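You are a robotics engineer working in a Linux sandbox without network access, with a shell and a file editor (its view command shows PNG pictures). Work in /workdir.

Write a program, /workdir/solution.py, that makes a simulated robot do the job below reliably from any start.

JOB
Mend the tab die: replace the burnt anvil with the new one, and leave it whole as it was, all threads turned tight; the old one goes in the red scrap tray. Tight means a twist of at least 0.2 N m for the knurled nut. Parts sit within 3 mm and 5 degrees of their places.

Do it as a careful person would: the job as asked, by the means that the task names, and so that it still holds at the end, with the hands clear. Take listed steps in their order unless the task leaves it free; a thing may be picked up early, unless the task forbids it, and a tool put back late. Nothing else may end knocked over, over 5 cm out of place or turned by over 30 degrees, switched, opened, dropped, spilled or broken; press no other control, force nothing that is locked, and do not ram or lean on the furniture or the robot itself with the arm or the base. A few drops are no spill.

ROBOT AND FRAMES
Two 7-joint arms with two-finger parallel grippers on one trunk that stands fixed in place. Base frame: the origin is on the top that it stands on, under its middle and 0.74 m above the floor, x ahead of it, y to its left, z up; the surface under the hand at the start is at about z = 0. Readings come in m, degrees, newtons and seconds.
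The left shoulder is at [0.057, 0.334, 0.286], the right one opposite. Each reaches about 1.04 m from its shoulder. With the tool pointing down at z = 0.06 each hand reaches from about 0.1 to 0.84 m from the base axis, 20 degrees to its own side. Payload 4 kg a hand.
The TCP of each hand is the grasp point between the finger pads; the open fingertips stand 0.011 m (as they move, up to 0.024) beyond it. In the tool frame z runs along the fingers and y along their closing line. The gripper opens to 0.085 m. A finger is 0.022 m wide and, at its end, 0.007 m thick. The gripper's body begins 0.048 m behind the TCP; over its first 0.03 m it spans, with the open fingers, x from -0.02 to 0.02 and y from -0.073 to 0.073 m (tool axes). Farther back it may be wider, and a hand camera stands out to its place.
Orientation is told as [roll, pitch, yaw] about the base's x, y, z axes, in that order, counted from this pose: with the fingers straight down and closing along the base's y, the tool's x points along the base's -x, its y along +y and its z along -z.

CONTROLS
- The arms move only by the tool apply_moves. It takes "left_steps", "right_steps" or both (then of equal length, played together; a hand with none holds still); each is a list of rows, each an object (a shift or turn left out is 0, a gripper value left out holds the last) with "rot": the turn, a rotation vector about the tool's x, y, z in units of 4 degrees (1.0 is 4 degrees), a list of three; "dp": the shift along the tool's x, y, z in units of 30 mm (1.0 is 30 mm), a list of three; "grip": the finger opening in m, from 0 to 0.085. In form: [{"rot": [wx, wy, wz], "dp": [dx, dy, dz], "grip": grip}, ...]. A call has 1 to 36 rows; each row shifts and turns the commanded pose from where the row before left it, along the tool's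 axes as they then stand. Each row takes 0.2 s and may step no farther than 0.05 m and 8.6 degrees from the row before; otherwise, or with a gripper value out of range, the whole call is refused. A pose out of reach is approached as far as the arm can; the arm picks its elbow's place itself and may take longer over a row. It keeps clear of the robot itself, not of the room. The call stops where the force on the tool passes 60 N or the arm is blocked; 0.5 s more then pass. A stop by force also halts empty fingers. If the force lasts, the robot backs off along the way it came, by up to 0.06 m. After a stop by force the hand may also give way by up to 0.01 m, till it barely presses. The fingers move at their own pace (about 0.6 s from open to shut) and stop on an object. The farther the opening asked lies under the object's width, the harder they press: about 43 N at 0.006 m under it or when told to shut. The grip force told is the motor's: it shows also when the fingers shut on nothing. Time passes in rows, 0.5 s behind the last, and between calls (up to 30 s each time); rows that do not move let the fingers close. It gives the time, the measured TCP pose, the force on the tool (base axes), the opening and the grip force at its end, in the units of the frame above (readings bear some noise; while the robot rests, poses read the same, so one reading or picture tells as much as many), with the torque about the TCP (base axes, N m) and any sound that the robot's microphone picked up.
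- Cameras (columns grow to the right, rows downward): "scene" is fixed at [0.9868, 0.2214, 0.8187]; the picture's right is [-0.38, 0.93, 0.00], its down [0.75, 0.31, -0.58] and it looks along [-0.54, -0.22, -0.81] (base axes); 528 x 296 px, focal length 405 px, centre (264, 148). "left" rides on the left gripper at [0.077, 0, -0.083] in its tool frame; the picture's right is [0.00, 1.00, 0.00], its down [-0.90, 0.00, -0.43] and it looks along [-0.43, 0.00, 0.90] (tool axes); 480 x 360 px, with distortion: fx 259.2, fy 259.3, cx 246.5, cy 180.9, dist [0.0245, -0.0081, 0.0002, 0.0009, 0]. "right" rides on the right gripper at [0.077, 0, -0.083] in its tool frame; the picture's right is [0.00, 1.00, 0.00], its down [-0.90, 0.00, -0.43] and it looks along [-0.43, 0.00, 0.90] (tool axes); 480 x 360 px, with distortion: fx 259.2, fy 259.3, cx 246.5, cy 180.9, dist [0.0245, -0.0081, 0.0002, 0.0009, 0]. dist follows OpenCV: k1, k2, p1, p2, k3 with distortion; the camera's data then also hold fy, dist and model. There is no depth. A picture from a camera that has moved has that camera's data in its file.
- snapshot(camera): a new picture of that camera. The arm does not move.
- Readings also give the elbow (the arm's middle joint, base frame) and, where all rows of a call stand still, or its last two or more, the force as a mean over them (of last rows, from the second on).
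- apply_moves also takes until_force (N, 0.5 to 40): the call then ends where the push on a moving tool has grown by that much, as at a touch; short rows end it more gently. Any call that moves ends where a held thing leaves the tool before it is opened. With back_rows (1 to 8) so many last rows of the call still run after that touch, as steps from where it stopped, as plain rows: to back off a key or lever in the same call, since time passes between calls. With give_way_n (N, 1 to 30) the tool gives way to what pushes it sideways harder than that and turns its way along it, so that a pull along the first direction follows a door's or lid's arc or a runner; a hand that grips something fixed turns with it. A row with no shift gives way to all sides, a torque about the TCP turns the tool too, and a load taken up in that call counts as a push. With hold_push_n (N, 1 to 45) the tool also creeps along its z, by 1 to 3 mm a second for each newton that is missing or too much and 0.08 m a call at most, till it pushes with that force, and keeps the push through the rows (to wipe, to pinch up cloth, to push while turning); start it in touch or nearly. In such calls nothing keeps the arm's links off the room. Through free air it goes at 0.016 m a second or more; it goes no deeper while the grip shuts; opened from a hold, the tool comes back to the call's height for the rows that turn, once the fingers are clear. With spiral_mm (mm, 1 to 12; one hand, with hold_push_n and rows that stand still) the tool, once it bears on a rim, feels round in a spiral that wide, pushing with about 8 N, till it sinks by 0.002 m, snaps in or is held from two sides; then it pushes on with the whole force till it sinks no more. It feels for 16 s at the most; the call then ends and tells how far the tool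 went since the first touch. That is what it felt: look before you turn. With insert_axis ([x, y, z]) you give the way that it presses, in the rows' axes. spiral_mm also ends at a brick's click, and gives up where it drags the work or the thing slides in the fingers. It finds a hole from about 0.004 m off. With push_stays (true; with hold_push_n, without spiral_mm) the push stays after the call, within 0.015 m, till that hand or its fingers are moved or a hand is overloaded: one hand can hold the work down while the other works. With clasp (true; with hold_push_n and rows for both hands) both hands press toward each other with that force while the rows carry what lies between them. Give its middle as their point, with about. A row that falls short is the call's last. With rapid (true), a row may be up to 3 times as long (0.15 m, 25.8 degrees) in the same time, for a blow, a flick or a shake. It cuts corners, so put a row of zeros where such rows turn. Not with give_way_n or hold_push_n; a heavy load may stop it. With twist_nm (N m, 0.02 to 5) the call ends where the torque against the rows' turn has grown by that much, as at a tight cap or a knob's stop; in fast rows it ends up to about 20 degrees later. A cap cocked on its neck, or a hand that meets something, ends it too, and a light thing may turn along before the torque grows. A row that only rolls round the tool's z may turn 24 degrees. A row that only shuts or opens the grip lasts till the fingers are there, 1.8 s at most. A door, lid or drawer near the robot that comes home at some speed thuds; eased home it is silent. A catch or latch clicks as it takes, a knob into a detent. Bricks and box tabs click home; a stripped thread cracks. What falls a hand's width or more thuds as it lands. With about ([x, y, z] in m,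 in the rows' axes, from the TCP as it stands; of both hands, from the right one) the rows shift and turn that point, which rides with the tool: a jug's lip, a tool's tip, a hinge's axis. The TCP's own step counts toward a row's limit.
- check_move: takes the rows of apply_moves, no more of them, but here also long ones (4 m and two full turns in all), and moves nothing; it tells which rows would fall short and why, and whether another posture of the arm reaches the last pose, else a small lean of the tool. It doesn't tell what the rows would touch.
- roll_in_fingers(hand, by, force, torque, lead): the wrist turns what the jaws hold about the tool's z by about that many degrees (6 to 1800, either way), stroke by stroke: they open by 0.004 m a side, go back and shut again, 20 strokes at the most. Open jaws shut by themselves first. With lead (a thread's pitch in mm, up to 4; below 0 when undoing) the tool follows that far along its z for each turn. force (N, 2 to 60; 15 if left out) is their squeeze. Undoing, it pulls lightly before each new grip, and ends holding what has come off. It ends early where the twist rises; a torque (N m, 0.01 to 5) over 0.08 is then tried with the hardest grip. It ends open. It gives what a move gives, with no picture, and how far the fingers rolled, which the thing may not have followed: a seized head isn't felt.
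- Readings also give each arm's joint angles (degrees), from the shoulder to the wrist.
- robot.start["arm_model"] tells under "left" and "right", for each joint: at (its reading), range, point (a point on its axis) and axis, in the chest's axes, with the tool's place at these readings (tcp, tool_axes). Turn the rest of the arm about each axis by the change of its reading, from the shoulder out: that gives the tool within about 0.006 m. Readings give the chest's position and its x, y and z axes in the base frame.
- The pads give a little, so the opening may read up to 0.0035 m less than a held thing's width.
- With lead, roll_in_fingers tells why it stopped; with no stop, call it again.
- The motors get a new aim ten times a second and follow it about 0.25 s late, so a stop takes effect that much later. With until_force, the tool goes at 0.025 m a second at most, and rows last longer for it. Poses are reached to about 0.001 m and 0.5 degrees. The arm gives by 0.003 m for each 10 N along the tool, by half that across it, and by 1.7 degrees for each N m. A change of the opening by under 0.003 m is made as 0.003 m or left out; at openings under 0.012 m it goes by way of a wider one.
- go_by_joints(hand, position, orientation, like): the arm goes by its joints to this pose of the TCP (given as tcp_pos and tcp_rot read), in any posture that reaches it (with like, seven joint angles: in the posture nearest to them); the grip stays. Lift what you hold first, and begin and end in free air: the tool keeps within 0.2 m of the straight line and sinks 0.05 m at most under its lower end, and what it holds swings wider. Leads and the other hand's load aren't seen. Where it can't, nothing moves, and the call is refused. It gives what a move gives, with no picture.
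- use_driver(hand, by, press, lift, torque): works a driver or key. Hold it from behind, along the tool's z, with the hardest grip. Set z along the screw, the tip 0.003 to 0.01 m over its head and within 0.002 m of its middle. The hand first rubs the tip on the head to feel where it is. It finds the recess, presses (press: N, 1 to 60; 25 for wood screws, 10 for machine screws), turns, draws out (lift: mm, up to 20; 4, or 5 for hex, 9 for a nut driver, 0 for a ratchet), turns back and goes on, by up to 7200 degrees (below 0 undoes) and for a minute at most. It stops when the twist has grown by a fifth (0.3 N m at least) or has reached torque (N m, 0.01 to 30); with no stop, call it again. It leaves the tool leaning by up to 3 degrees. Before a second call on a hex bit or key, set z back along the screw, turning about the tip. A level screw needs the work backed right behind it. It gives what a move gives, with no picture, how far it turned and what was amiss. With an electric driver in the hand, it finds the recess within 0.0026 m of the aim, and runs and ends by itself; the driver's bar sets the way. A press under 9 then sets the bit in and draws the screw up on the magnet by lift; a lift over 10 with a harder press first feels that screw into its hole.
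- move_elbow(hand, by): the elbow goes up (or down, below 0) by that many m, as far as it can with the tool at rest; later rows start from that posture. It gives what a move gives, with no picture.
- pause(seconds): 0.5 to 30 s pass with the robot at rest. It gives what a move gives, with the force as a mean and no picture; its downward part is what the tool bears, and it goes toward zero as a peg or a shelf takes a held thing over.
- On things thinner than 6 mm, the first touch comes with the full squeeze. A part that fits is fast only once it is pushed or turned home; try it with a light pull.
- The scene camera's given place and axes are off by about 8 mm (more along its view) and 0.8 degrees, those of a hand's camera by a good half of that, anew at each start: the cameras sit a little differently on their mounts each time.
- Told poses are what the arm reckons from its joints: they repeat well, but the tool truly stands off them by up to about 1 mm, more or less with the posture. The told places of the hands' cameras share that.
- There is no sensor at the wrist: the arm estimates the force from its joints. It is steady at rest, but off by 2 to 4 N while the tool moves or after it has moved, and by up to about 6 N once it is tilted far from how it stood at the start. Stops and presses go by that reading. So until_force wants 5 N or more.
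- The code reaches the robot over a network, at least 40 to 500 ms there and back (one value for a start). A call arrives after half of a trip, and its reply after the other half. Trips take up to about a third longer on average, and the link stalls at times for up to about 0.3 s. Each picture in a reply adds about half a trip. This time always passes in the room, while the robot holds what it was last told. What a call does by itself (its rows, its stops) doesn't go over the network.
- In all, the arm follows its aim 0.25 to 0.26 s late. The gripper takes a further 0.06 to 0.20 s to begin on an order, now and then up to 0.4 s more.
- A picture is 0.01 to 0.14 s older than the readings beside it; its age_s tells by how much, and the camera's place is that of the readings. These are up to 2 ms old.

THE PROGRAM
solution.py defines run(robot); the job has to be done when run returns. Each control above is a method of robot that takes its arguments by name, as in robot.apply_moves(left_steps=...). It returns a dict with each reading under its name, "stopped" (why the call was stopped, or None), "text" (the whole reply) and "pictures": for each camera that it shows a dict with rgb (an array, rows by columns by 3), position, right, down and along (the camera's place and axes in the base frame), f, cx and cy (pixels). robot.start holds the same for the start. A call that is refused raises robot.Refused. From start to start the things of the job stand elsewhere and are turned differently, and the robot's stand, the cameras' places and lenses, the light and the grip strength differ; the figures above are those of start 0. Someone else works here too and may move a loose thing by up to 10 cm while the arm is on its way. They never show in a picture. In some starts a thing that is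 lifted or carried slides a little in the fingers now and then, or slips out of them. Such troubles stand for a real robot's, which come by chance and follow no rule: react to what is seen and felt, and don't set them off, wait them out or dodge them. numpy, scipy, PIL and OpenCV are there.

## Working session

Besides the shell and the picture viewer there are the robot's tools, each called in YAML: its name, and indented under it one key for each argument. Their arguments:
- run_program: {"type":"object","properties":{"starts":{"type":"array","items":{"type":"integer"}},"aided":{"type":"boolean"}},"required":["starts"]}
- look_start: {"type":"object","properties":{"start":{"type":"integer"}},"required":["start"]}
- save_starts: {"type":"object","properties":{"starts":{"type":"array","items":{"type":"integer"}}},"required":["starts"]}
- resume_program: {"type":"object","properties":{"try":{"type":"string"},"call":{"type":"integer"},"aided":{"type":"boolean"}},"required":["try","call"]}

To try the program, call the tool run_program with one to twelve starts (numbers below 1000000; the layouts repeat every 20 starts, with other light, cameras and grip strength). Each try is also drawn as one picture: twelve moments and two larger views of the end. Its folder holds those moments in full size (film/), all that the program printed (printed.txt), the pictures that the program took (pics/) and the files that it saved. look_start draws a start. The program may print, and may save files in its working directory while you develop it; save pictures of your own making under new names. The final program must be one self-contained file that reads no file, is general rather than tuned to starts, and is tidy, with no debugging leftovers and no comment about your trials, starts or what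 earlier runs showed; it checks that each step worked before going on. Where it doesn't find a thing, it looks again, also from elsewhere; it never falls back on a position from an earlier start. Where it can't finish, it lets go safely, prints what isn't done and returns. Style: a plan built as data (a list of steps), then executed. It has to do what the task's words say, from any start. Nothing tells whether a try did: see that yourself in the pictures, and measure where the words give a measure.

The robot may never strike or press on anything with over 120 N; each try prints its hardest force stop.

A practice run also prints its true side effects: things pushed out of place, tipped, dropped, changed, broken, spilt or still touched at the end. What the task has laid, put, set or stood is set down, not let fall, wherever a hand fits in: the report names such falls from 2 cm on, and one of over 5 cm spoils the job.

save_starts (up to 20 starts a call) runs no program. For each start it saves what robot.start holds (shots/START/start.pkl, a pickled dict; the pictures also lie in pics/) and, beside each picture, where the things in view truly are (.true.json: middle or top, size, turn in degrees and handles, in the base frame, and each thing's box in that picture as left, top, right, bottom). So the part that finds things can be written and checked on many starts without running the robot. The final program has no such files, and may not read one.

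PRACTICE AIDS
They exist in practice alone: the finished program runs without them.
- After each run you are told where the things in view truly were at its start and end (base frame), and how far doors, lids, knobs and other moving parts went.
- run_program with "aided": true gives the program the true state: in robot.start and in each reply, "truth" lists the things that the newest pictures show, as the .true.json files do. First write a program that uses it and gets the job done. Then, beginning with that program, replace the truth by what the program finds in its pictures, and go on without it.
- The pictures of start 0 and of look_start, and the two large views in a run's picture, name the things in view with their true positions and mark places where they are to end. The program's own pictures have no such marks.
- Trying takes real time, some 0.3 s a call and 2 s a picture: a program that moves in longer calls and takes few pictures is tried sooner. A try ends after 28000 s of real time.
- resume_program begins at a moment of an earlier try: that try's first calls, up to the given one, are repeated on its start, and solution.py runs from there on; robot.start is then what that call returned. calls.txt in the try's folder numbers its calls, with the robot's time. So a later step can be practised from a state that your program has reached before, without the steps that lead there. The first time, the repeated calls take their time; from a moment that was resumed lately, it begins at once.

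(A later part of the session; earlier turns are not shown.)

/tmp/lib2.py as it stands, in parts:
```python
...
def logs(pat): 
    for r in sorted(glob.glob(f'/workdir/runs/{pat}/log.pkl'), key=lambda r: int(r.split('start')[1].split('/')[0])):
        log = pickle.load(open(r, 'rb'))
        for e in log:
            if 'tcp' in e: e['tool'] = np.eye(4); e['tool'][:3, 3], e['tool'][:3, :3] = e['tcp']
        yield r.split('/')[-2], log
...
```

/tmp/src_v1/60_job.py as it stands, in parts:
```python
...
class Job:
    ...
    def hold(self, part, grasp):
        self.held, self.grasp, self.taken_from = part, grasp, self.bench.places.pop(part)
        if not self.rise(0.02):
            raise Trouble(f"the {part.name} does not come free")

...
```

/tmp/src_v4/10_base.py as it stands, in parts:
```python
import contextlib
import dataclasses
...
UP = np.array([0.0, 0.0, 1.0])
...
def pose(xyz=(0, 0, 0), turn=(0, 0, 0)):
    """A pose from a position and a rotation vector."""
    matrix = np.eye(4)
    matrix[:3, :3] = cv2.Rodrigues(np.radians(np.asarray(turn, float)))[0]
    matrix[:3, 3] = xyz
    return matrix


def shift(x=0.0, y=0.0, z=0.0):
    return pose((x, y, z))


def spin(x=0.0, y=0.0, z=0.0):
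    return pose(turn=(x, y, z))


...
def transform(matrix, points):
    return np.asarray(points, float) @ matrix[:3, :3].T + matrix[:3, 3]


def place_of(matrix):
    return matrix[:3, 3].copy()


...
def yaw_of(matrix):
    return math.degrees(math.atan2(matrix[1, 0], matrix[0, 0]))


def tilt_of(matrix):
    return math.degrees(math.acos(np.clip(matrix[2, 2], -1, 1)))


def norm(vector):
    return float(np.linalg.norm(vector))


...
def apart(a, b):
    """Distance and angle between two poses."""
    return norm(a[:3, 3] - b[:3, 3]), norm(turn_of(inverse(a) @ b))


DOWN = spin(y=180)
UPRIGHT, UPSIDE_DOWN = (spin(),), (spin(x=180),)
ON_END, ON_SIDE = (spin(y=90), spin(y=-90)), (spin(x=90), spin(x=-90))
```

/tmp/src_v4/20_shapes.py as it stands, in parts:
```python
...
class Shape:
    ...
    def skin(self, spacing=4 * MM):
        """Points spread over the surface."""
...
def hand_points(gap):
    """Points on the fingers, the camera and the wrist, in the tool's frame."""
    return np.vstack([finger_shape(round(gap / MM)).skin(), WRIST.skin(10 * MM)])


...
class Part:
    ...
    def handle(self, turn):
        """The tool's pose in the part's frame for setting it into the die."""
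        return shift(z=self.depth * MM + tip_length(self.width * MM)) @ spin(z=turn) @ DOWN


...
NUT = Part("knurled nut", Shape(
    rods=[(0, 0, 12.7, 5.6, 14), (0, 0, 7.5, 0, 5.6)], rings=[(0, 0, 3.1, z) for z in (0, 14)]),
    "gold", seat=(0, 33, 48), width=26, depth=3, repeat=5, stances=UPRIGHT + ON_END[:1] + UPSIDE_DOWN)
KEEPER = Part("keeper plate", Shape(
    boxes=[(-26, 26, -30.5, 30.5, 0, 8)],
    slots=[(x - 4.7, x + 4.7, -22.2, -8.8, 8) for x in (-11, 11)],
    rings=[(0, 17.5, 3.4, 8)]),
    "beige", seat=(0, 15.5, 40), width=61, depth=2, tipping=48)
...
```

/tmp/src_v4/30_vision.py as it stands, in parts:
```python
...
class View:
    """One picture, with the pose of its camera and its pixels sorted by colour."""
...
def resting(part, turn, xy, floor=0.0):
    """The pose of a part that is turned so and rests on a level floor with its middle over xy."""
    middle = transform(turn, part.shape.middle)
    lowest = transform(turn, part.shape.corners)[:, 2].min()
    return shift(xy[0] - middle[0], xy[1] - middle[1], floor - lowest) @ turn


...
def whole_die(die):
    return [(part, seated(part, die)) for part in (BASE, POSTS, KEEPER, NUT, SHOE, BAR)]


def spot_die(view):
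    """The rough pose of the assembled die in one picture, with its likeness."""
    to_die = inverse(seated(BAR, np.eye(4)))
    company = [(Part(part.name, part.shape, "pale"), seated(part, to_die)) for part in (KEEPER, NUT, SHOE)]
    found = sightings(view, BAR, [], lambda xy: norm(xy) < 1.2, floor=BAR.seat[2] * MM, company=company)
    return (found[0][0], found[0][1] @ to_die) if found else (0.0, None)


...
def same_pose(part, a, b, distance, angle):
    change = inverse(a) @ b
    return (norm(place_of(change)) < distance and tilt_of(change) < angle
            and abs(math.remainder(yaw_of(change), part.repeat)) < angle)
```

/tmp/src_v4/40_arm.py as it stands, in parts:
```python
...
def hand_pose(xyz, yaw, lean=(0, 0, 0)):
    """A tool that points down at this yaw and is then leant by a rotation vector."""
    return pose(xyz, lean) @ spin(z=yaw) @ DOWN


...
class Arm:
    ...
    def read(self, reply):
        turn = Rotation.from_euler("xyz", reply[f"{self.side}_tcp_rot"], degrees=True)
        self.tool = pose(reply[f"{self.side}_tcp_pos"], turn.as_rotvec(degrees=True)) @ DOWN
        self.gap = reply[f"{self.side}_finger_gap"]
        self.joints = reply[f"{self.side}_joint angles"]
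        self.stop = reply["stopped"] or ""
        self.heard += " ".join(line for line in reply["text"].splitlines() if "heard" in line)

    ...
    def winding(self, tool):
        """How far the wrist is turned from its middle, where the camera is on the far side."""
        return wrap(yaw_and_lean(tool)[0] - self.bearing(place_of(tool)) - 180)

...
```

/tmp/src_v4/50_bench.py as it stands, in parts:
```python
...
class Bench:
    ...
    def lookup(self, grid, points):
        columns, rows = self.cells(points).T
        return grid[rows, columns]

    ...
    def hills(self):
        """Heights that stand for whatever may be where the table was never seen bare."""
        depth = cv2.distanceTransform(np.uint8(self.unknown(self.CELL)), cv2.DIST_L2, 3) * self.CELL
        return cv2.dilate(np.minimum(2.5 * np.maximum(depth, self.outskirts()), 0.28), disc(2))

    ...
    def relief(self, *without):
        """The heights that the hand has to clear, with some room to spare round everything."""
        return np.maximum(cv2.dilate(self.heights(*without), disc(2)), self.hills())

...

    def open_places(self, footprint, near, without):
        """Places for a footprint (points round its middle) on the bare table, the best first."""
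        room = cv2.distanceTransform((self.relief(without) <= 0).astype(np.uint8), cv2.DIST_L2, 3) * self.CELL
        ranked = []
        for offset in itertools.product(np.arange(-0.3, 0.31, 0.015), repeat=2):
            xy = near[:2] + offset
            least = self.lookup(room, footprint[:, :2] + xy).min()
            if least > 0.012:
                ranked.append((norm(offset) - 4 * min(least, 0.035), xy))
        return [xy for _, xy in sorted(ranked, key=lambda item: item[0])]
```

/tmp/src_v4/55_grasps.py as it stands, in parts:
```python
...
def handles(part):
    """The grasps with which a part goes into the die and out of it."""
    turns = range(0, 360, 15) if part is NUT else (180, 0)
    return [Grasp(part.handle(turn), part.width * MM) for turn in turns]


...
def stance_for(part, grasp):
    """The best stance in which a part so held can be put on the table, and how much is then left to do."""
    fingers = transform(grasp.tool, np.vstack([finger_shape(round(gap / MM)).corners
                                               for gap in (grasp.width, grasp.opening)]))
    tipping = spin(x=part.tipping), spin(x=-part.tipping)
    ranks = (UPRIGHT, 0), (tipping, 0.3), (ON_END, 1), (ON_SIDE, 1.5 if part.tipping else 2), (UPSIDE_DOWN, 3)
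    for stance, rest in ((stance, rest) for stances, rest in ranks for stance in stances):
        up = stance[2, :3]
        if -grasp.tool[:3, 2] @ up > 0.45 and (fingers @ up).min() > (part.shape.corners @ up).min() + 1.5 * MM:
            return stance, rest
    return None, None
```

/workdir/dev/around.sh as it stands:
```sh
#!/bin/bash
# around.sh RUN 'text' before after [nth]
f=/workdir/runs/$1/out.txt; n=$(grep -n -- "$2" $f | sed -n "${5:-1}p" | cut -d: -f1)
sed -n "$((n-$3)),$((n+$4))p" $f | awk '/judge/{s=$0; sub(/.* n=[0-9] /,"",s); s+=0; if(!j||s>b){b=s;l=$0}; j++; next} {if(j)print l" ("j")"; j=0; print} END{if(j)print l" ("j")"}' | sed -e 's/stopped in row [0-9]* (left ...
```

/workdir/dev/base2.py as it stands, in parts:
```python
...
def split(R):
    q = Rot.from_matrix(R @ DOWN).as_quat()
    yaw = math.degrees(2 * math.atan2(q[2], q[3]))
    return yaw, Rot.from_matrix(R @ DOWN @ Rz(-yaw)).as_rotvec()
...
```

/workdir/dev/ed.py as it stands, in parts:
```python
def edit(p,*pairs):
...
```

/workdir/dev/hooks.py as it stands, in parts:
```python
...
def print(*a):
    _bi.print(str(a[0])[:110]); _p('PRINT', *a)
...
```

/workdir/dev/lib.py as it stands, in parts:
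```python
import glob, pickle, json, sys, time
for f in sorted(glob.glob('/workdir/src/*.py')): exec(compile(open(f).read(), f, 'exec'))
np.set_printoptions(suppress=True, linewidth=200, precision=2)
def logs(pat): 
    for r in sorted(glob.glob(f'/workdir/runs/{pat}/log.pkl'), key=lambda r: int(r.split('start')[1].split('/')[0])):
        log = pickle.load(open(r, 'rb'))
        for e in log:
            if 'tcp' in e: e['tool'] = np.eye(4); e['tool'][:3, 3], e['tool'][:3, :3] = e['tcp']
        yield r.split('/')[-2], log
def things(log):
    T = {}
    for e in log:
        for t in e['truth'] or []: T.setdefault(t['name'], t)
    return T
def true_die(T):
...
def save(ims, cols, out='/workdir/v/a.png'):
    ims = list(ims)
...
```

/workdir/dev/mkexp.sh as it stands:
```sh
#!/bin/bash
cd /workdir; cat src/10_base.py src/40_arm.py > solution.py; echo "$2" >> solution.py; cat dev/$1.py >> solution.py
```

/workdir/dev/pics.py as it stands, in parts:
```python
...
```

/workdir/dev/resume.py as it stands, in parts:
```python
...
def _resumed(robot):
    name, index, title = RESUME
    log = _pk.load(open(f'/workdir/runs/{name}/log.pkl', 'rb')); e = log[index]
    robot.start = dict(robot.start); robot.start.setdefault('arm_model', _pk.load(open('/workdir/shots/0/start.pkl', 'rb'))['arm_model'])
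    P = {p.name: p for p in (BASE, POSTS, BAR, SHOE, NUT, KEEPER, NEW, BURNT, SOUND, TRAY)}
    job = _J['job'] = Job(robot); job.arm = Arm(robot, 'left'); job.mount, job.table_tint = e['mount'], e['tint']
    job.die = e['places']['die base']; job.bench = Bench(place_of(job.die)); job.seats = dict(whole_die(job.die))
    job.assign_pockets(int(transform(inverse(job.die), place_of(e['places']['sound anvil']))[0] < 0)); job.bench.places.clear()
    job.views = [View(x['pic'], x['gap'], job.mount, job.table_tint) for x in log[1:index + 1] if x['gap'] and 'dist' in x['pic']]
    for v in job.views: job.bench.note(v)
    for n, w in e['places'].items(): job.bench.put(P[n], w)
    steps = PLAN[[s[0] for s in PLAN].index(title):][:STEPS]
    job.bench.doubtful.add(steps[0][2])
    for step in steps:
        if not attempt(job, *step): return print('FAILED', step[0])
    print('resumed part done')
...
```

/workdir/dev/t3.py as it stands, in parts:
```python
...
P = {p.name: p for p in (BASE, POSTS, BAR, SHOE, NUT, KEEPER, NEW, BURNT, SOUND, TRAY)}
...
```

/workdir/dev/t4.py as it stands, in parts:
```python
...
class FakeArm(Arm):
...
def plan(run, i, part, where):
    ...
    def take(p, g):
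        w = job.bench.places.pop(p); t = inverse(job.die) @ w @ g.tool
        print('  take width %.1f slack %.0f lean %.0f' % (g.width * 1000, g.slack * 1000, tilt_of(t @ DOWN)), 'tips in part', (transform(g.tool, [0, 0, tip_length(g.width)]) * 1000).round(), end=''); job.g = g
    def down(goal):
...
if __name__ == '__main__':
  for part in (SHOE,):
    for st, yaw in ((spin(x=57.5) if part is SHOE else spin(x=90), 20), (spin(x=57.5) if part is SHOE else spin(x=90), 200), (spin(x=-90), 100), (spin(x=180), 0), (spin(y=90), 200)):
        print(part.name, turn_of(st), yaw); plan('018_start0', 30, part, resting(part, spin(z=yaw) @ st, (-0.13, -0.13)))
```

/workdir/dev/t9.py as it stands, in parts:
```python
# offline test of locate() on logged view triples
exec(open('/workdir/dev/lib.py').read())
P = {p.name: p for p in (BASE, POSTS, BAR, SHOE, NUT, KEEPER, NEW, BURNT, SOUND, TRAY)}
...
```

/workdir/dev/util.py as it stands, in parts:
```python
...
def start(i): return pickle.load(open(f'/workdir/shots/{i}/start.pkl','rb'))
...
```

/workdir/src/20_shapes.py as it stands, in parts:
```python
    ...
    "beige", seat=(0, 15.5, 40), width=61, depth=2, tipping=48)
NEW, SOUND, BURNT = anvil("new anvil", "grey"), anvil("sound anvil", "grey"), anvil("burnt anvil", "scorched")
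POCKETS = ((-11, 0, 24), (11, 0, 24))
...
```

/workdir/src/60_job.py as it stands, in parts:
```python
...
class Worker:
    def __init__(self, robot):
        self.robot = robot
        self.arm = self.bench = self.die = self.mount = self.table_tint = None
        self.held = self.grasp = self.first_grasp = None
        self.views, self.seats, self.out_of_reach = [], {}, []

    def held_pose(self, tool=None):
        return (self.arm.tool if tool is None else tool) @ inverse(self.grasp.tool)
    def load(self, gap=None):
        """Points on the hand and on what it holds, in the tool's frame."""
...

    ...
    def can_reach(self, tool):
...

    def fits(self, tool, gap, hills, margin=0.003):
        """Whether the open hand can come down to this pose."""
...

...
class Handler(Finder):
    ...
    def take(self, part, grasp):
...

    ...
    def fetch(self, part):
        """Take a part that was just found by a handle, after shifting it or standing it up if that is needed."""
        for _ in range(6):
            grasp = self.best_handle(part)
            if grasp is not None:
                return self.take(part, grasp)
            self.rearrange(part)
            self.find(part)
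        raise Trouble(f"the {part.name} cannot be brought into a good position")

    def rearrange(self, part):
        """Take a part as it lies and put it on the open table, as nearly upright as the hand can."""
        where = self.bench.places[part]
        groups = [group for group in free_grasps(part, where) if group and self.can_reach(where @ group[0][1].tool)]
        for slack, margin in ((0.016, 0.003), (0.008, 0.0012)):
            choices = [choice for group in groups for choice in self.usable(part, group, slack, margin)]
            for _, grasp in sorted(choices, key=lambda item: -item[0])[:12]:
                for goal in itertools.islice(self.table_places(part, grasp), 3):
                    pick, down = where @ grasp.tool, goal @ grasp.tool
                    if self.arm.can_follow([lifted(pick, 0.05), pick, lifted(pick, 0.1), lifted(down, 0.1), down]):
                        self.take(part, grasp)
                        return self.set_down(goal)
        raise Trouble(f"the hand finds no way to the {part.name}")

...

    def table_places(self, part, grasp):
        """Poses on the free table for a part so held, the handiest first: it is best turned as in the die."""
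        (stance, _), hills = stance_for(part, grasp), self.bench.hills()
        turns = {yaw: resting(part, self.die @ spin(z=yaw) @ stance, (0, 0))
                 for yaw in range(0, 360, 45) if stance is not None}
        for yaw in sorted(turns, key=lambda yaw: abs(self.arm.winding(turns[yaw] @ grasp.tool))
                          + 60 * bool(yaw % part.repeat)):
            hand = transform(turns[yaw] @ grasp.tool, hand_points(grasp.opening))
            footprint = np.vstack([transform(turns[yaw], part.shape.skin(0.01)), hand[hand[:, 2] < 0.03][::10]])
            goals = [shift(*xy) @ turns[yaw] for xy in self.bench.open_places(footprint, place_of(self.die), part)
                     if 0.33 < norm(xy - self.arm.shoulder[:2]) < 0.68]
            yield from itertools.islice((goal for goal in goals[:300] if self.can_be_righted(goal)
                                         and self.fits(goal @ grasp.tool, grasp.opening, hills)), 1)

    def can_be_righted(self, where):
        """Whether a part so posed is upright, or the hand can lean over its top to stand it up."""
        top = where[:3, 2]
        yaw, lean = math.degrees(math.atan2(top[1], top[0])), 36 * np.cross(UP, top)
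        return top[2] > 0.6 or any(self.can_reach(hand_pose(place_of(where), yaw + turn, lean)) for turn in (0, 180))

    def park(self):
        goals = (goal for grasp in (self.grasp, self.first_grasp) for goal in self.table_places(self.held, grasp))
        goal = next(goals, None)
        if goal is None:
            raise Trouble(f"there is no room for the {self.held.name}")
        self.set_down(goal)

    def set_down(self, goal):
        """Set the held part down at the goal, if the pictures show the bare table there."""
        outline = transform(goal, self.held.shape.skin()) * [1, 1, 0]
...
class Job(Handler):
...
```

```bash
cd /workdir && grep -nE 'OOR|out of reach|fall short' runs/030_start1029/out.txt | cut -c1-220 | head -5; W=150 dev/around.sh 030_start1029 'STEP take off the keeper' 0 70 | head -40 | grep -v picture; cat > /tmp/t13.py <<'E'
exec(open('/workdir/dev/t4.py').read().split("if __name__")[0])
log = next(logs('030_start1029'))[1]
for i in (52, 58, 62):
    e = log[i]; job = Job(None); job.arm = FakeArm(); job.die = e['places']['die base']; job.seats = dict(whole_die(job.die))
    w = e['places']['keeper plate']; print(i, place_of(w), tilt_of(w), yaw_of(w))
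    for g in handles(KEEPER): print('  ', job.can_reach(job.seats[KEEPER] @ g.tool), job.can_reach(w @ g.tool), job.arm.winding(w @ g.tool))
E
python /tmp/t13.py; python dev/pics.py 3 0.8 030_start1029:52,55,58
```

```text
STEP take off the keeper plate cpu 17
 #108 [324.8 240.4 164.9] [ -0.2 0.2 -135. ] F [ 1.3 -0.1 1. ] 0.0848 J 8 -3 44 -60 
 judge keeper plate xyZ n=1 0.86 moved 0.2 0.6 (1)
 #110 [324.4 241.1 69.3] [ 0.1 -0.2 -134.6] F [ 1.8 -0.4 0.2] 0.0768 J 23 -12 22 -50 
 judge keeper plate xyZ n=1 0.91 moved 0.3 0.4 (1)
 #112 [324.8 240.1 69.4] [ 0.1 -0.2 -134.6] F [ 1.5 -0.4 -0.8] 0.0768 J 23 -12 22 -50 
 #113 {'until_force': 10} [324.7 240.1 60.8] [ 0.1 -0.2 -134.6] F [ 1.7 -1.1 -0.1] 0.0768 J 25 -13 20 -50 
 FEEL left 0.0
 #114 [325.1 240.3 60.3] [ -0.1 0.1 -134.5] F [ 0. -1.2 -0.3] 0.0612 J 25 -13 20 -50 
 #115 [325.1 240.4 80.8] [ -0.1 0.1 -134.6] F [-1.1 -0.9 -0.4] 0.0612 J 21 -11 24 -52 
 #116 [325.3 271.2 98.5] [ -0.1 0. -134.7] F [ 0. -0.9 0. ] 0.0104 J 18 -9 28 -47 stopped in row 5 (left hand): the held thing left the tool; the comm
PRINT take off the keeper plate: the keeper plate slipped out of the fingers
 #117 [325.4 271.2 98.4] [ -0.1 0. -134.6] F [ 0.3 -0.5 0.1] 0.0228 J 18 -9 28 -47 
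 #118 [325. 271.5 128.3] [ -0.1 0. -134.6] F [ 1.3 -0.6 0.1] 0.0228 J 13 -6 35 -50 
 #119 [324.7 271.1 181. ] [ 0.2 0.1 -134.6] F [ 1.3 -0.1 0.2] 0.0853 J 5 -2 47 -55 
 #121 [325.1 270.9 181. ] [ 0.2 -0.4 115.3] F [ 0.5 -0.9 0. ] 0.0853 J 6 -1 48 53 
 #123 [325.5 270.9 181.5] [ 0.3 -0.2 -95.3] F [ 1.7 -1.3 0.9] 0.0853 J 5 -2 47 -94 
 judge keeper plate xyzXYZ n=3 0.91 moved 13.7 16.3 (25)
 #125 check every row is in reach
 #126 [323.7 241.6 96.6] [ 0.1 -0.1 129.7] F [1.4 0.4 1.5] 0.0692 J 19 2 28 30 
 judge keeper plate xyZ n=1 0.87 moved 0.3 0.0 (1)
 #128 [324.8 241.6 96.4] [ 0.1 -0.1 129.7] F [ 1.4 -1.1 2.3] 0.0692 J 19 2 28 30 
 #129 {'until_force': 10} [325.5 241.7 71. ] [ 0.1 -0.1 129.7] F [ 1.2 -0.5 0.4] 0.0692 J 23 2 22 30 
 FEEL left 0.0
 #130 [325.6 241.6 71.4] [ 0.1 -0.1 129.8] F [ 0.9 -0.7 0.8] 0.0532 J 23 2 22 30 
 #131 [325.4 241.6 91.5] [ 0. 0. 129.7] F [ 0.5 -0.8 -0.4] 0.0532 J 20 2 26 30 
 #132 [433.3 200.1 63.9] [ 7.5 -34.2 135.3] F [-1.3 -0.2 1.1] 0.0528 J 54 4 81 19 
 GRASP keeper plate slide [-0. 0. -0.6] [ 0. 0. -0.] 
 #134 [432.4 199.1 63.9] [ 7.9 -34.6 134.6] F [-0.6 0.1 1.2] 0.0528 J 54 4 82 19 
 #135 {'until_force': 8} [430.9 197.2 38.6] [ 7.9 -34.6 134.6] F [-1.9 0.5 0.8] 0.0528 J 57 4 79 18 TOUCH
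 FEEL left 0.8
 #136 [431. 197.3 38.6] [ 7.9 -34.5 134.6] F [-1.7 0.6 1.2] 0.0688 J 57 4 79 18 
 #137 [433.2 200. 73.5] [ 7.9 -34.5 134.6] F [-2. 0.1 1.2] 0.0688 J 53 4 83 19 Traceback (most recent call last):
  File "/tmp/t13.py", line 1, in <module>
    exec(open('/workdir/dev/t4.py').read().split("if __name__")[0])
    ~~~~^^^^^^^^^^^^^^^^^^^^^^^^^^^^^^^^^^^^^^^^^^^^^^^^^^^^^^^^^^^
  File "<string>", line 1
    exec(open('/workdir/dev/t3.py').read().split("
                                                 ^
SyntaxError: unterminated string literal (detected at line 1)
```

View /workdir/v/a.png

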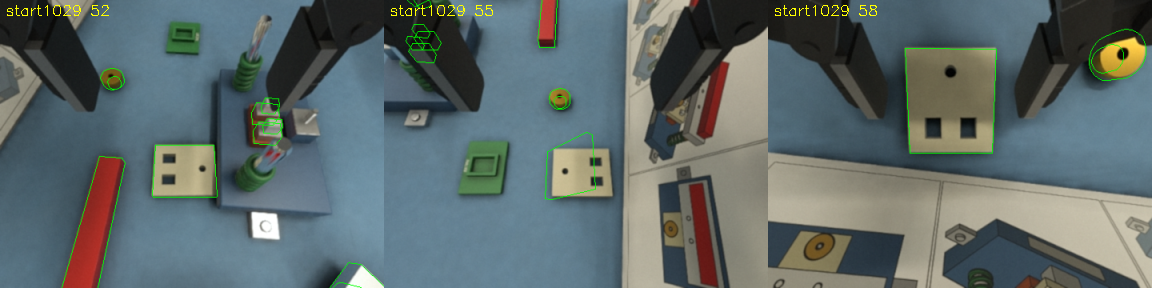

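```bash
cd /workdir && export OMP_NUM_THREADS=1 && cat > /tmp/e9.py <<'E'
exec(open('/workdir/dev/ed.py').read())
edit('src/60_job.py',
(('    def table_places(', '    def park('), '''    def table_places(self, part, grasp):
        """Poses on the free table for a part so held, the handiest first: it is best turned as in the die.

        Where the part ends upright, there is room to take it by a handle as well.
        """
        (stance, _), hills, middle = stance_for(part, grasp), self.bench.hills(), place_of(self.die)
        options = []
        for yaw in range(0, 360, 45) if stance is not None else ():
            down, upright = (resting(part, self.die @ spin(z=yaw) @ turn, middle) for turn in (stance, spin()))
            holds = [(down @ grasp.tool, grasp.opening)]
            if stance[2, 2] > 0.6:
                holds.append(min(((upright @ handle.tool, handle.opening) for handle in handles(part)),
                                 key=lambda hold: abs(self.arm.winding(hold[0]))))
            options.append((abs(self.arm.winding(holds[0][0])) + 90 * bool(yaw % part.repeat), down, holds))
        for _, down, holds in sorted(options, key=lambda option: option[0]):
            hands = np.vstack([transform(tool, hand_points(gap)) for tool, gap in holds])
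            footprint = np.vstack([transform(down, part.shape.skin(0.01)), hands[hands[:, 2] < 0.03][::10]])
            moves = [shift(*offset) for offset in self.bench.open_places(footprint, part)
                     if 0.33 < norm((middle - self.arm.shoulder)[:2] + offset) < 0.68]
            yield from itertools.islice((move @ down for move in moves[:300] if self.can_be_righted(move @ down)
                                         and all(self.fits(move @ tool, gap, hills) for tool, gap in holds)), 1)

    def can_be_righted(self, where):
        """Whether a part so posed ends upright, or the hand can lean over its top to stand it up."""
        top = where[:3, 2]
        yaw, lean = math.degrees(math.atan2(top[1], top[0])), 36 * np.cross(UP, top)
        return top[2] > 0.6 or any(self.can_reach(hand_pose(place_of(where), yaw + turn, lean)) for turn in (0, 180))

'''))
s = open('/workdir/src/50_bench.py').read()
s = s[:s.index('    def open_places(')] + '''    def open_places(self, footprint, without):
        """Shifts that bring a footprint onto the bare table, the best first: short, and with room to spare."""
        room = cv2.distanceTransform((self.relief(without) <= 0).astype(np.uint8), cv2.DIST_L2, 3) * self.CELL
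        ranked = []
        for offset in itertools.product(np.arange(-0.3, 0.31, 0.015), repeat=2):
            least = self.lookup(room, footprint[:, :2] + offset).min()
            if least > 0.012:
                ranked.append((norm(offset) - 4 * min(least, 0.035), offset))
        return [offset for _, offset in sorted(ranked)]
'''
open('/workdir/src/50_bench.py', 'w').write(s)
edit('src/55_grasps.py', ('(tipping, 0.3), (ON_END, 1), (ON_SIDE, 1.5 if part.tipping else 2), (UPSIDE_DOWN, 3)', '(tipping, 0.9), (ON_END, 1.5), (ON_SIDE, 2), (UPSIDE_DOWN, 3)'))
E
python /tmp/e9.py && ./build.sh hooks && sed -i 's/for part in (SHOE,)/for part in (BAR, SHOE, NUT, BURNT)/' dev/t4.py && timeout 560 python dev/t4.py | cut -c1-130 | sed 's/slack //; s/tips in part//'
```

```text
1762 solution.py
stop bar [90.  0.  0.] 20
  take width 14.0 16 lean 18  [2. 7. 7.] -> up [0. 1. 1.] lean 45 [ 0.29 -0.01  0.01] 2.1 s
  take width 22.0 16 lean 0  [0. 0. 2.] done
stop bar [90.  0.  0.] 200
  take width 14.0 16 lean 18  [2. 7. 7.] -> up [0. 1. 1.] lean 45 [ 0.49 -0.17  0.01] 2.0 s
  take width 22.0 16 lean 0  [-0.  0.  2.] done
stop bar [-90.  -0.  -0.] 100
  take width 14.0 16 lean 18  [ 2. -7.  7.] -> up [ 0. -1.  1.] lean 45 [ 0.34 -0.14  0.01] 1.1 s
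  take width 22.0 16 lean 0  [0. 0. 2.] done
stop bar [180.   0.   0.] 0
  take width 22.0 16 lean 30  [-4. -0.  8.] -> up [1. 0. 0.] lean 60 [ 0.46 -0.07  0.07] 1.6 s
  take width 22.0 16 lean 30  [-11.   0.  11.] -> up [0. 0. 1.] lean 60 [ 0.52 -0.16  0.  ] 14.9 s
  take width 22.0 16 lean 0  [0. 0. 2.] done
stop bar [ 0. 90.  0.] 200
  take width 22.0 16 lean 30  [11. -0. 11.] -> up [0. 0. 1.] lean 60 [ 0.31 -0.04  0.  ] 4.1 s
  take width 22.0 16 lean 0  [-0.  0.  2.] done
upper shoe [57.5  0.   0. ] 20
  take width 24.0 16 lean 32  [ 0. 12. 14.] -> up [0. 1. 1.] lean 57 [0.5  0.17 0.01] 11.8 s
  take width 48.0 16 lean 0  [-0.  0. 14.] done
upper shoe [57.5  0.   0. ] 200
  take width 24.0 16 lean 43  [-5. -2. 14.] -> up [1. 0. 0.] lean 60 [0.4  0.24 0.07] 7.8 s
  take width 48.0 16 lean 36  [-11.   0.  15.] -> up [0. 0. 1.] lean 54 [0.55 0.2  0.  ] 21.0 s
  take width 48.0 16 lean 0  [ 0.  0. 14.] done
upper shoe [-90.  -0.  -0.] 100
  take width 13.5 16 lean 30  [  6. -16.  19.] -> up [ 0. -1.  1.] lean 62 [0.51 0.2  0.01] 1.4 s
  take width 48.0 16 lean 0  [ 0.  0. 14.] done
upper shoe [180.   0.   0.] 0
  take width 48.0 16 lean 30  [-5.  0. 22.] -> up [1. 0. 0.] lean 60 [0.52 0.16 0.07] 2.8 s
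  take width 48.0 16 lean 36  [-11.   0.  15.] -> up [0. 0. 1.] lean 54 [0.56 0.23 0.  ] 26.7 s
  take width 48.0 16 lean 0  [ 0.  0. 14.] done
upper shoe [ 0. 90.  0.] 200
  take width 48.0 16 lean 36  [11. -0. 15.] -> up [0. 0. 1.] lean 54 [0.53 0.17 0.  ] 15.3 s
  take width 48.0 16 lean 0  [-0.  0. 14.] done
knurled nut [90.  0.  0.] 20
  take width 25.4 16 lean 30  [ 0. -7. 13.] -> up [0. 0. 1.] lean 60 [0.68 0.11 0.  ] 2.9 s
  take width 26.0 16 lean 0  [-0.  0.  3.] done
knurled nut [90.  0.  0.] 200
  take width 25.4 16 lean 60  [-0. -1.  7.] -> up [0. 0. 1.] lean 30 [ 0.34 -0.04  0.  ] 3.6 s
  take width 26.0 16 lean 0  [-0. -0.  3.] done
knurled nut [-90.  -0.  -0.] 100
  take width 25.4 16 lean 30  [ 0.  7. 13.] -> up [0. 0. 1.] lean 60 [0.68 0.11 0.  ] 2.9 s
  take width 26.0 16 lean 0  [ 0. -0.  3.] done
knurled nut [180.   0.   0.] 0
  take width 25.4 16 lean 54  [4. 0. 5.] -> up [-1.  0.  0.] lean 36 [ 0.34 -0.04  0.01] 2.2 s
  take width 14.0 16 lean 0  [10. -0.  7.] -> up [-1.  0.  0.] lean 0 [0.63 0.14 0.01] 7.4 s
  take width 14.0 16 lean 0  [10. -0.  7.] -> up [-1.  0.  0.] lean 0 [0.63 0.14 0.01] 12.8 s
  take width 14.0 16 lean 0  [10. -0.  7.] -> up [-1.  0.  0.] lean 0 [0.63 0.14 0.01] 18.1 s
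  take width 14.0 16 lean 0  [10. -0.  7.] -> up [-1.  0.  0.] lean 0 [0.63 0.14 0.01] 23.4 s
  take width 14.0 16 lean 0  [10. -0.  7.] -> up [-1.  0.  0.] lean 0 [0.63 0.14 0.01] 28.6 s
   the knurled nut cannot be brought into a good position
knurled nut [ 0. 90.  0.] 200
  take width 25.4 16 lean 30  [ 7. -0. 13.] -> up [0. 0. 1.] lean 60 [0.68 0.11 0.  ] 2.3 s
  take width 26.0 16 lean 0  [-0. -0.  3.] done
burnt anvil [90.  0.  0.] 20
  take width 14.0 16 lean 30  [-0. -0. 11.] -> up [0. 0. 1.] lean 60 [0.62 0.19 0.  ] 2.2 s
  take width 12.0 16 lean 0  [-0.  0. 18.] done
burnt anvil [90.  0.  0.] 200
  take width 14.0 16 lean 54  [-0.  0.  8.] -> up [0. 0. 1.] lean 36 [ 0.34 -0.01  0.  ] 3.1 s
  take width 12.0 16 lean 0  [ 0.  0. 18.] done
burnt anvil [-90.  -0.  -0.] 100
  take width 14.0 16 lean 30  [-0.  0. 11.] -> up [0. 0. 1.] lean 60 [0.62 0.19 0.  ] 3.2 s
  take width 12.0 16 lean 0  [ 0.  0. 18.] done
burnt anvil [180.   0.   0.] 0
  take width 20.0 16 lean 30  [ 4. -0. 12.] -> up [1. 0. 0.] lean 60 [ 0.36 -0.04  0.01] 2.3 s
  take width 20.0 16 lean 0  [-5.  0.  8.] -> up [1. 0. 0.] lean 0 [ 0.34 -0.01  0.01] 6.9 s
  take width 20.0 16 lean 30  [-0.  0. 11.] -> up [0. 0. 1.] lean 60 [ 0.35 -0.05  0.  ] 10.1 s
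  take width 12.0 16 lean 0  [ 0.  0. 18.] done
burnt anvil [ 0. 90.  0.] 200
  take width 20.0 16 lean 30  [ 0. -0. 11.] -> up [0. 0. 1.] lean 60 [ 0.35 -0.02  0.  ] 3.4 s
  take width 12.0 16 lean 0  [-0.  0. 18.] done
```

```bash
cd /workdir && export OMP_NUM_THREADS=1 && cat > /tmp/t14.py <<'E'
src = open('/workdir/dev/t4.py').read(); exec(src[:src.rindex("if __name__")])
_us = Job.usable
def usable(self, part, group, slack, margin):
    r = list(_us(self, part, group, slack, margin)); w = self.bench.places[part]
    for m, g in r:
        if abs(w[2,2]) < 0.1: print('    choice %.2f rest' % m, stance_for(part, g)[1], 'lean', round(tilt_of(w @ g.tool @ DOWN)), 'wind', round(self.arm.winding(w @ g.tool)), 'w', round(g.width*1000), 'places', len(list(itertools.islice(self.table_places(part, g), 1))))
    return r
Job.usable = usable
def fetch(self, part):
    for _ in range(2): self.rearrange(part); print(self.bench.places[part][:3,2])
Job.fetch = fetch
plan('018_start0', 30, NUT, resting(NUT, spin(x=180), (-0.13, -0.13)))
E
python /tmp/t14.py | head -30
```

```text
  take width 25.4 slack 16 lean 54 tips in part [4. 0. 5.] -> up [-1.  0.  0.] lean 36 [ 0.34 -0.04  0.01] 2.2 s
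[-0.71  0.71  0.  ]
    choice -0.14 rest 1.5 lean 0 wind 8 w 25 places 1
    choice -0.14 rest 1.5 lean 18 wind 8 w 25 places 1
    choice -0.20 rest 1.5 lean 30 wind 8 w 25 places 1
    choice 0.77 rest 0 lean 30 wind 8 w 25 places 0
    choice -0.20 rest 1.5 lean 30 wind 8 w 25 places 1
    choice -1.75 rest 3 lean 30 wind 8 w 25 places 1
    choice -0.24 rest 1.5 lean 36 wind 8 w 25 places 1
    choice -0.24 rest 1.5 lean 36 wind 8 w 25 places 1
    choice -1.69 rest 3 lean 36 wind 8 w 25 places 1
    choice -0.06 rest 1.5 lean 0 wind -82 w 14 places 1
    choice -0.17 rest 1.5 lean 18 wind -83 w 14 places 1
    choice -0.17 rest 1.5 lean 18 wind -81 w 14 places 1
    choice -0.24 rest 1.5 lean 30 wind -83 w 14 places 1
    choice -0.63 rest 2 lean 30 wind -83 w 14 places 0
    choice -0.24 rest 1.5 lean 30 wind -81 w 14 places 1
    choice -0.63 rest 2 lean 30 wind -81 w 14 places 1
    choice -0.40 rest 1.5 lean 36 wind -82 w 14 places 1
    choice -0.29 rest 1.5 lean 36 wind -81 w 14 places 1
    choice -0.67 rest 2 lean 36 wind -80 w 14 places 1
    choice -1.43 rest 1.5 lean 54 wind -81 w 14 places 1
    choice -0.09 rest 1.5 lean 0 wind 98 w 14 places 1
    choice -0.17 rest 1.5 lean 18 wind 99 w 14 places 1
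    choice -0.24 rest 1.5 lean 30 wind 99 w 14 places 1
    choice -0.63 rest 2 lean 30 wind 99 w 14 places 0
    choice -0.29 rest 1.5 lean 36 wind 99 w 14 places 1
    choice -0.67 rest 2 lean 36 wind 100 w 14 places 0
    choice -0.73 rest 2 lean 54 wind 100 w 14 places 1
    choice -0.39 rest 1.5 lean 54 wind 99 w 14 places 1
```

```bash
cd /workdir && export OMP_NUM_THREADS=1 && cat > /tmp/e10.py <<'E'
exec(open('/workdir/dev/ed.py').read())
edit('src/60_job.py',
(('    def can_be_righted(', '    def park('), '''    def can_be_righted(self, where):
        """Whether a part so posed ends upright, or the hand can lean over its top to stand it up.

        Of the two leans, at taking and at setting down, the larger must have the camera on its upper side.
        """
        top = where[:3, 2]
        yaw, axis = math.degrees(math.atan2(top[1], top[0])), np.cross(UP, top)
        return top[2] > 0.6 or any(self.can_reach(hand_pose(place_of(where), yaw + turn, lean * axis))
                                   for turn, lean in ((180, 36), (0, 60)))

'''),
('''                for goal in itertools.islice(self.table_places(part, grasp), 3):
''', '''                goals = (goal for goal in self.table_places(part, grasp) if apart(goal, where)[0] > 0.03
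                         and not any(same_pose(part, goal, other, 0.03, 20) for other in self.used_places[part]))
                for goal in itertools.islice(goals, 3):
'''),
('''                        self.take(part, grasp)
                        return self.set_down(goal)
''', '''                        self.take(part, grasp)
                        self.used_places[part].append(goal)
                        return self.set_down(goal)
'''),
('''self.views, self.seats, self.out_of_reach = [], {}, []
''', '''self.views, self.seats, self.out_of_reach = [], {}, []
        self.used_places = collections.defaultdict(list)
'''),
(' if apart(goal, where)[0] > 0.03\n                         and not any', '\n                         if not any'))
edit('src/10_base.py', ('import contextlib', 'import collections\nimport contextlib'))
E
python /tmp/e10.py && ./build.sh hooks && cat > /tmp/t15.py <<'E'
src = open('/workdir/dev/t4.py').read(); exec(src[:src.rindex("if __name__")])
import io, multiprocessing as mp
def one(a):
    run, i, name, st, yaw, xy = a; part = P[name]; f = io.StringIO()
    with contextlib.redirect_stdout(f): plan(run, i, part, resting(part, spin(z=yaw) @ spin(*st), xy))
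    t = f.getvalue(); return f"{run[-4:]} {name[-5:]} {st} {yaw}: {t.count('take') - 1} {'ok' if 'done' in t else t.splitlines()[-1][-40:]}"
rng = np.random.default_rng(1)
C = [(run, i, name, st, int(rng.integers(360)), xy) for run, i, xy in (('018_start0', 30, (-0.13, -0.13)), ('030_start1029', 30, (0.12, 0.12)), ('030_start1027', 30, (0.13, 0.1))) for name, st in (('knurled nut', (180,0,0)), ('knurled nut', (90,0,0)), ('new anvil', (180,0,0)), ('new anvil', (0,90,0)), ('stop bar', (180,0,0)), ('upper shoe', (57.5,0,0)), ('keeper plate', (90,0,0)))]
with mp.Pool(2) as p: print(*p.map(one, C, 1), sep='\n')
E
timeout 570 python /tmp/t15.py
```

```text
1771 solution.py
art0 d nut (180, 0, 0) 170: 4 ok
art0 d nut (90, 0, 0) 184: 2 ok
art0 anvil (180, 0, 0) 271: 3 ok
art0 anvil (0, 90, 0) 342: 1 ok
art0 p bar (180, 0, 0) 12: 2 ok
art0  shoe (57.5, 0, 0) 51: 1 ok
art0 plate (90, 0, 0) 296: 1 ok
1029 d nut (180, 0, 0) 341: 3 ok
1029 d nut (90, 0, 0) 89: 3 ok
1029 anvil (180, 0, 0) 112: 2 ok
1029 anvil (0, 90, 0) 312: 1 ok
1029 p bar (180, 0, 0) 152: 2 ok
1029  shoe (57.5, 0, 0) 98: 1 ok
1029 plate (90, 0, 0) 297: 1 ok
1027 d nut (180, 0, 0) 92: 2 ok
1027 d nut (90, 0, 0) 147: 5 ok
1027 anvil (180, 0, 0) 231: 3 ok
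1027 anvil (0, 90, 0) 197: 1 ok
1027 p bar (180, 0, 0) 30: 2 ok
1027  shoe (57.5, 0, 0) 9: 1 ok
1027 plate (90, 0, 0) 311: 1 ok
```

```bash
cd /workdir && export OMP_NUM_THREADS=1 && cat > /tmp/t14.py <<'E'
src = open('/workdir/dev/t4.py').read(); exec(src[:src.rindex("if __name__")])
_us = Job.usable
def usable(self, part, group, slack, margin):
    r = list(_us(self, part, group, slack, margin)); w = self.bench.places[part]
    for m, g in r:
        if stance_for(part, g)[1] == 0: print('    choice %.2f' % m, 'lean', round(tilt_of(w @ g.tool @ DOWN)), 'wind', round(self.arm.winding(w @ g.tool)), 'w', round(g.width*1000), 'places', len(list(itertools.islice(self.table_places(part, g), 1))))
    if not any(stance_for(part, g)[1] == 0 for m, g in r) and any(stance_for(part, g)[1] == 0 for m, g in group): 
        g = next(g for m, g in group if stance_for(part, g)[1] == 0); t = w @ g.tool
        print('    nofit lean', round(tilt_of(t @ DOWN)), 'wind', round(self.arm.winding(t)), 'low', round(transform(t, hand_points(g.opening))[:,2].min()*1000))
    return r
Job.usable = usable
plan('030_start1027', 30, NUT, resting(NUT, spin(z=147) @ spin(x=90), (0.13, 0.1)))
E
python /tmp/t14.py | cut -c1-130 | head -30
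```

```text
  take width 14.0 slack 16 lean 54 tips in part [-4. -3.  7.] -> up [1. 0. 0.] lean 36 [ 0.43 -0.01  0.01] 5.9 s
    nofit lean 30 wind 85 low -1
    nofit lean 36 wind 85 low -1
    nofit lean 54 wind 84 low -20
    nofit lean 60 wind 84 low -31
    choice 0.77 lean 30 wind -95 w 25 places 0
    nofit lean 36 wind -95 low -1
    nofit lean 54 wind -96 low -4
    nofit lean 60 wind -96 low -1
  take width 14.0 slack 16 lean 0 tips in part [-10.   0.   7.] -> up [1. 0. 0.] lean 0 [ 0.59 -0.04  0.01] 11.0 s
    nofit lean 30 wind 78 low -1
    nofit lean 30 wind -102 low -1
  take width 14.0 slack 16 lean 0 tips in part [-10.  -0.   7.] -> up [1. 0. 0.] lean 0 [ 0.62 -0.04  0.01] 14.2 s
    nofit lean 30 wind 122 low -1
    nofit lean 36 wind 122 low -1
    nofit lean 54 wind 122 low -20
    nofit lean 60 wind 122 low -31
    nofit lean 30 wind -58 low -1
    nofit lean 36 wind -58 low -1
    nofit lean 54 wind -58 low -4
    nofit lean 60 wind -58 low -1
  take width 14.0 slack 16 lean 0 tips in part [-10.   0.   7.] -> up [1. 0. 0.] lean 0 [ 0.56 -0.04  0.01] 18.6 s
    choice 0.77 lean 30 wind -96 w 25 places 1
    choice 0.68 lean 36 wind -96 w 25 places 1
    nofit lean 54 wind -96 low -20
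    nofit lean 60 wind -96 low -31
    choice 0.77 lean 30 wind 84 w 25 places 0
    choice 0.68 lean 36 wind 84 w 25 places 0
    choice 0.44 lean 54 wind 84 w 25 places 1
    choice 0.59 lean 60 wind 84 w 25 places 1
```

```bash
cd /workdir && export OMP_NUM_THREADS=1 && ls shots | tr '\n' ' '; cat > /tmp/t16.py <<'E'
exec(open('/workdir/dev/lib.py').read())
rows=[]
for f in sorted(glob.glob('/workdir/shots/*/start.pkl')):
    s = pickle.load(open(f,'rb')); T = json.load(open(f.replace('start.pkl','pics/000_scene.true.json'))); T = T if isinstance(T, list) else T['things']
    bar = next(t for t in T if t['name']=='stop bar'); true = pose(bar['centre'], (0,0,bar['yaw']+180)) @ shift(0, 0.018, -0.096)
    score, die = spot_die(View(s['pictures']['scene']))
    rows.append((int(f.split('/')[-2]), round(score,2), round(apart(die,true)[0]*1000), round(apart(die,true)[1])))
print(len(rows), sorted(rows, key=lambda r: r[1])[:6], [r for r in rows if r[3] > 10], max(r[2] for r in rows))
E
timeout 500 python /tmp/t16.py
```

```text
0 1 10 11 12 13 14 15 16 17 18 19 2 3 4 5 6 7 8 9 20 [(12, 0.64, 19, 3), (4, 0.7, 15, 3), (9, 0.7, 10, 2), (16, 0.74, 5, 3), (19, 0.77, 17, 3), (8, 0.77, 13, 2)] [] 30
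```

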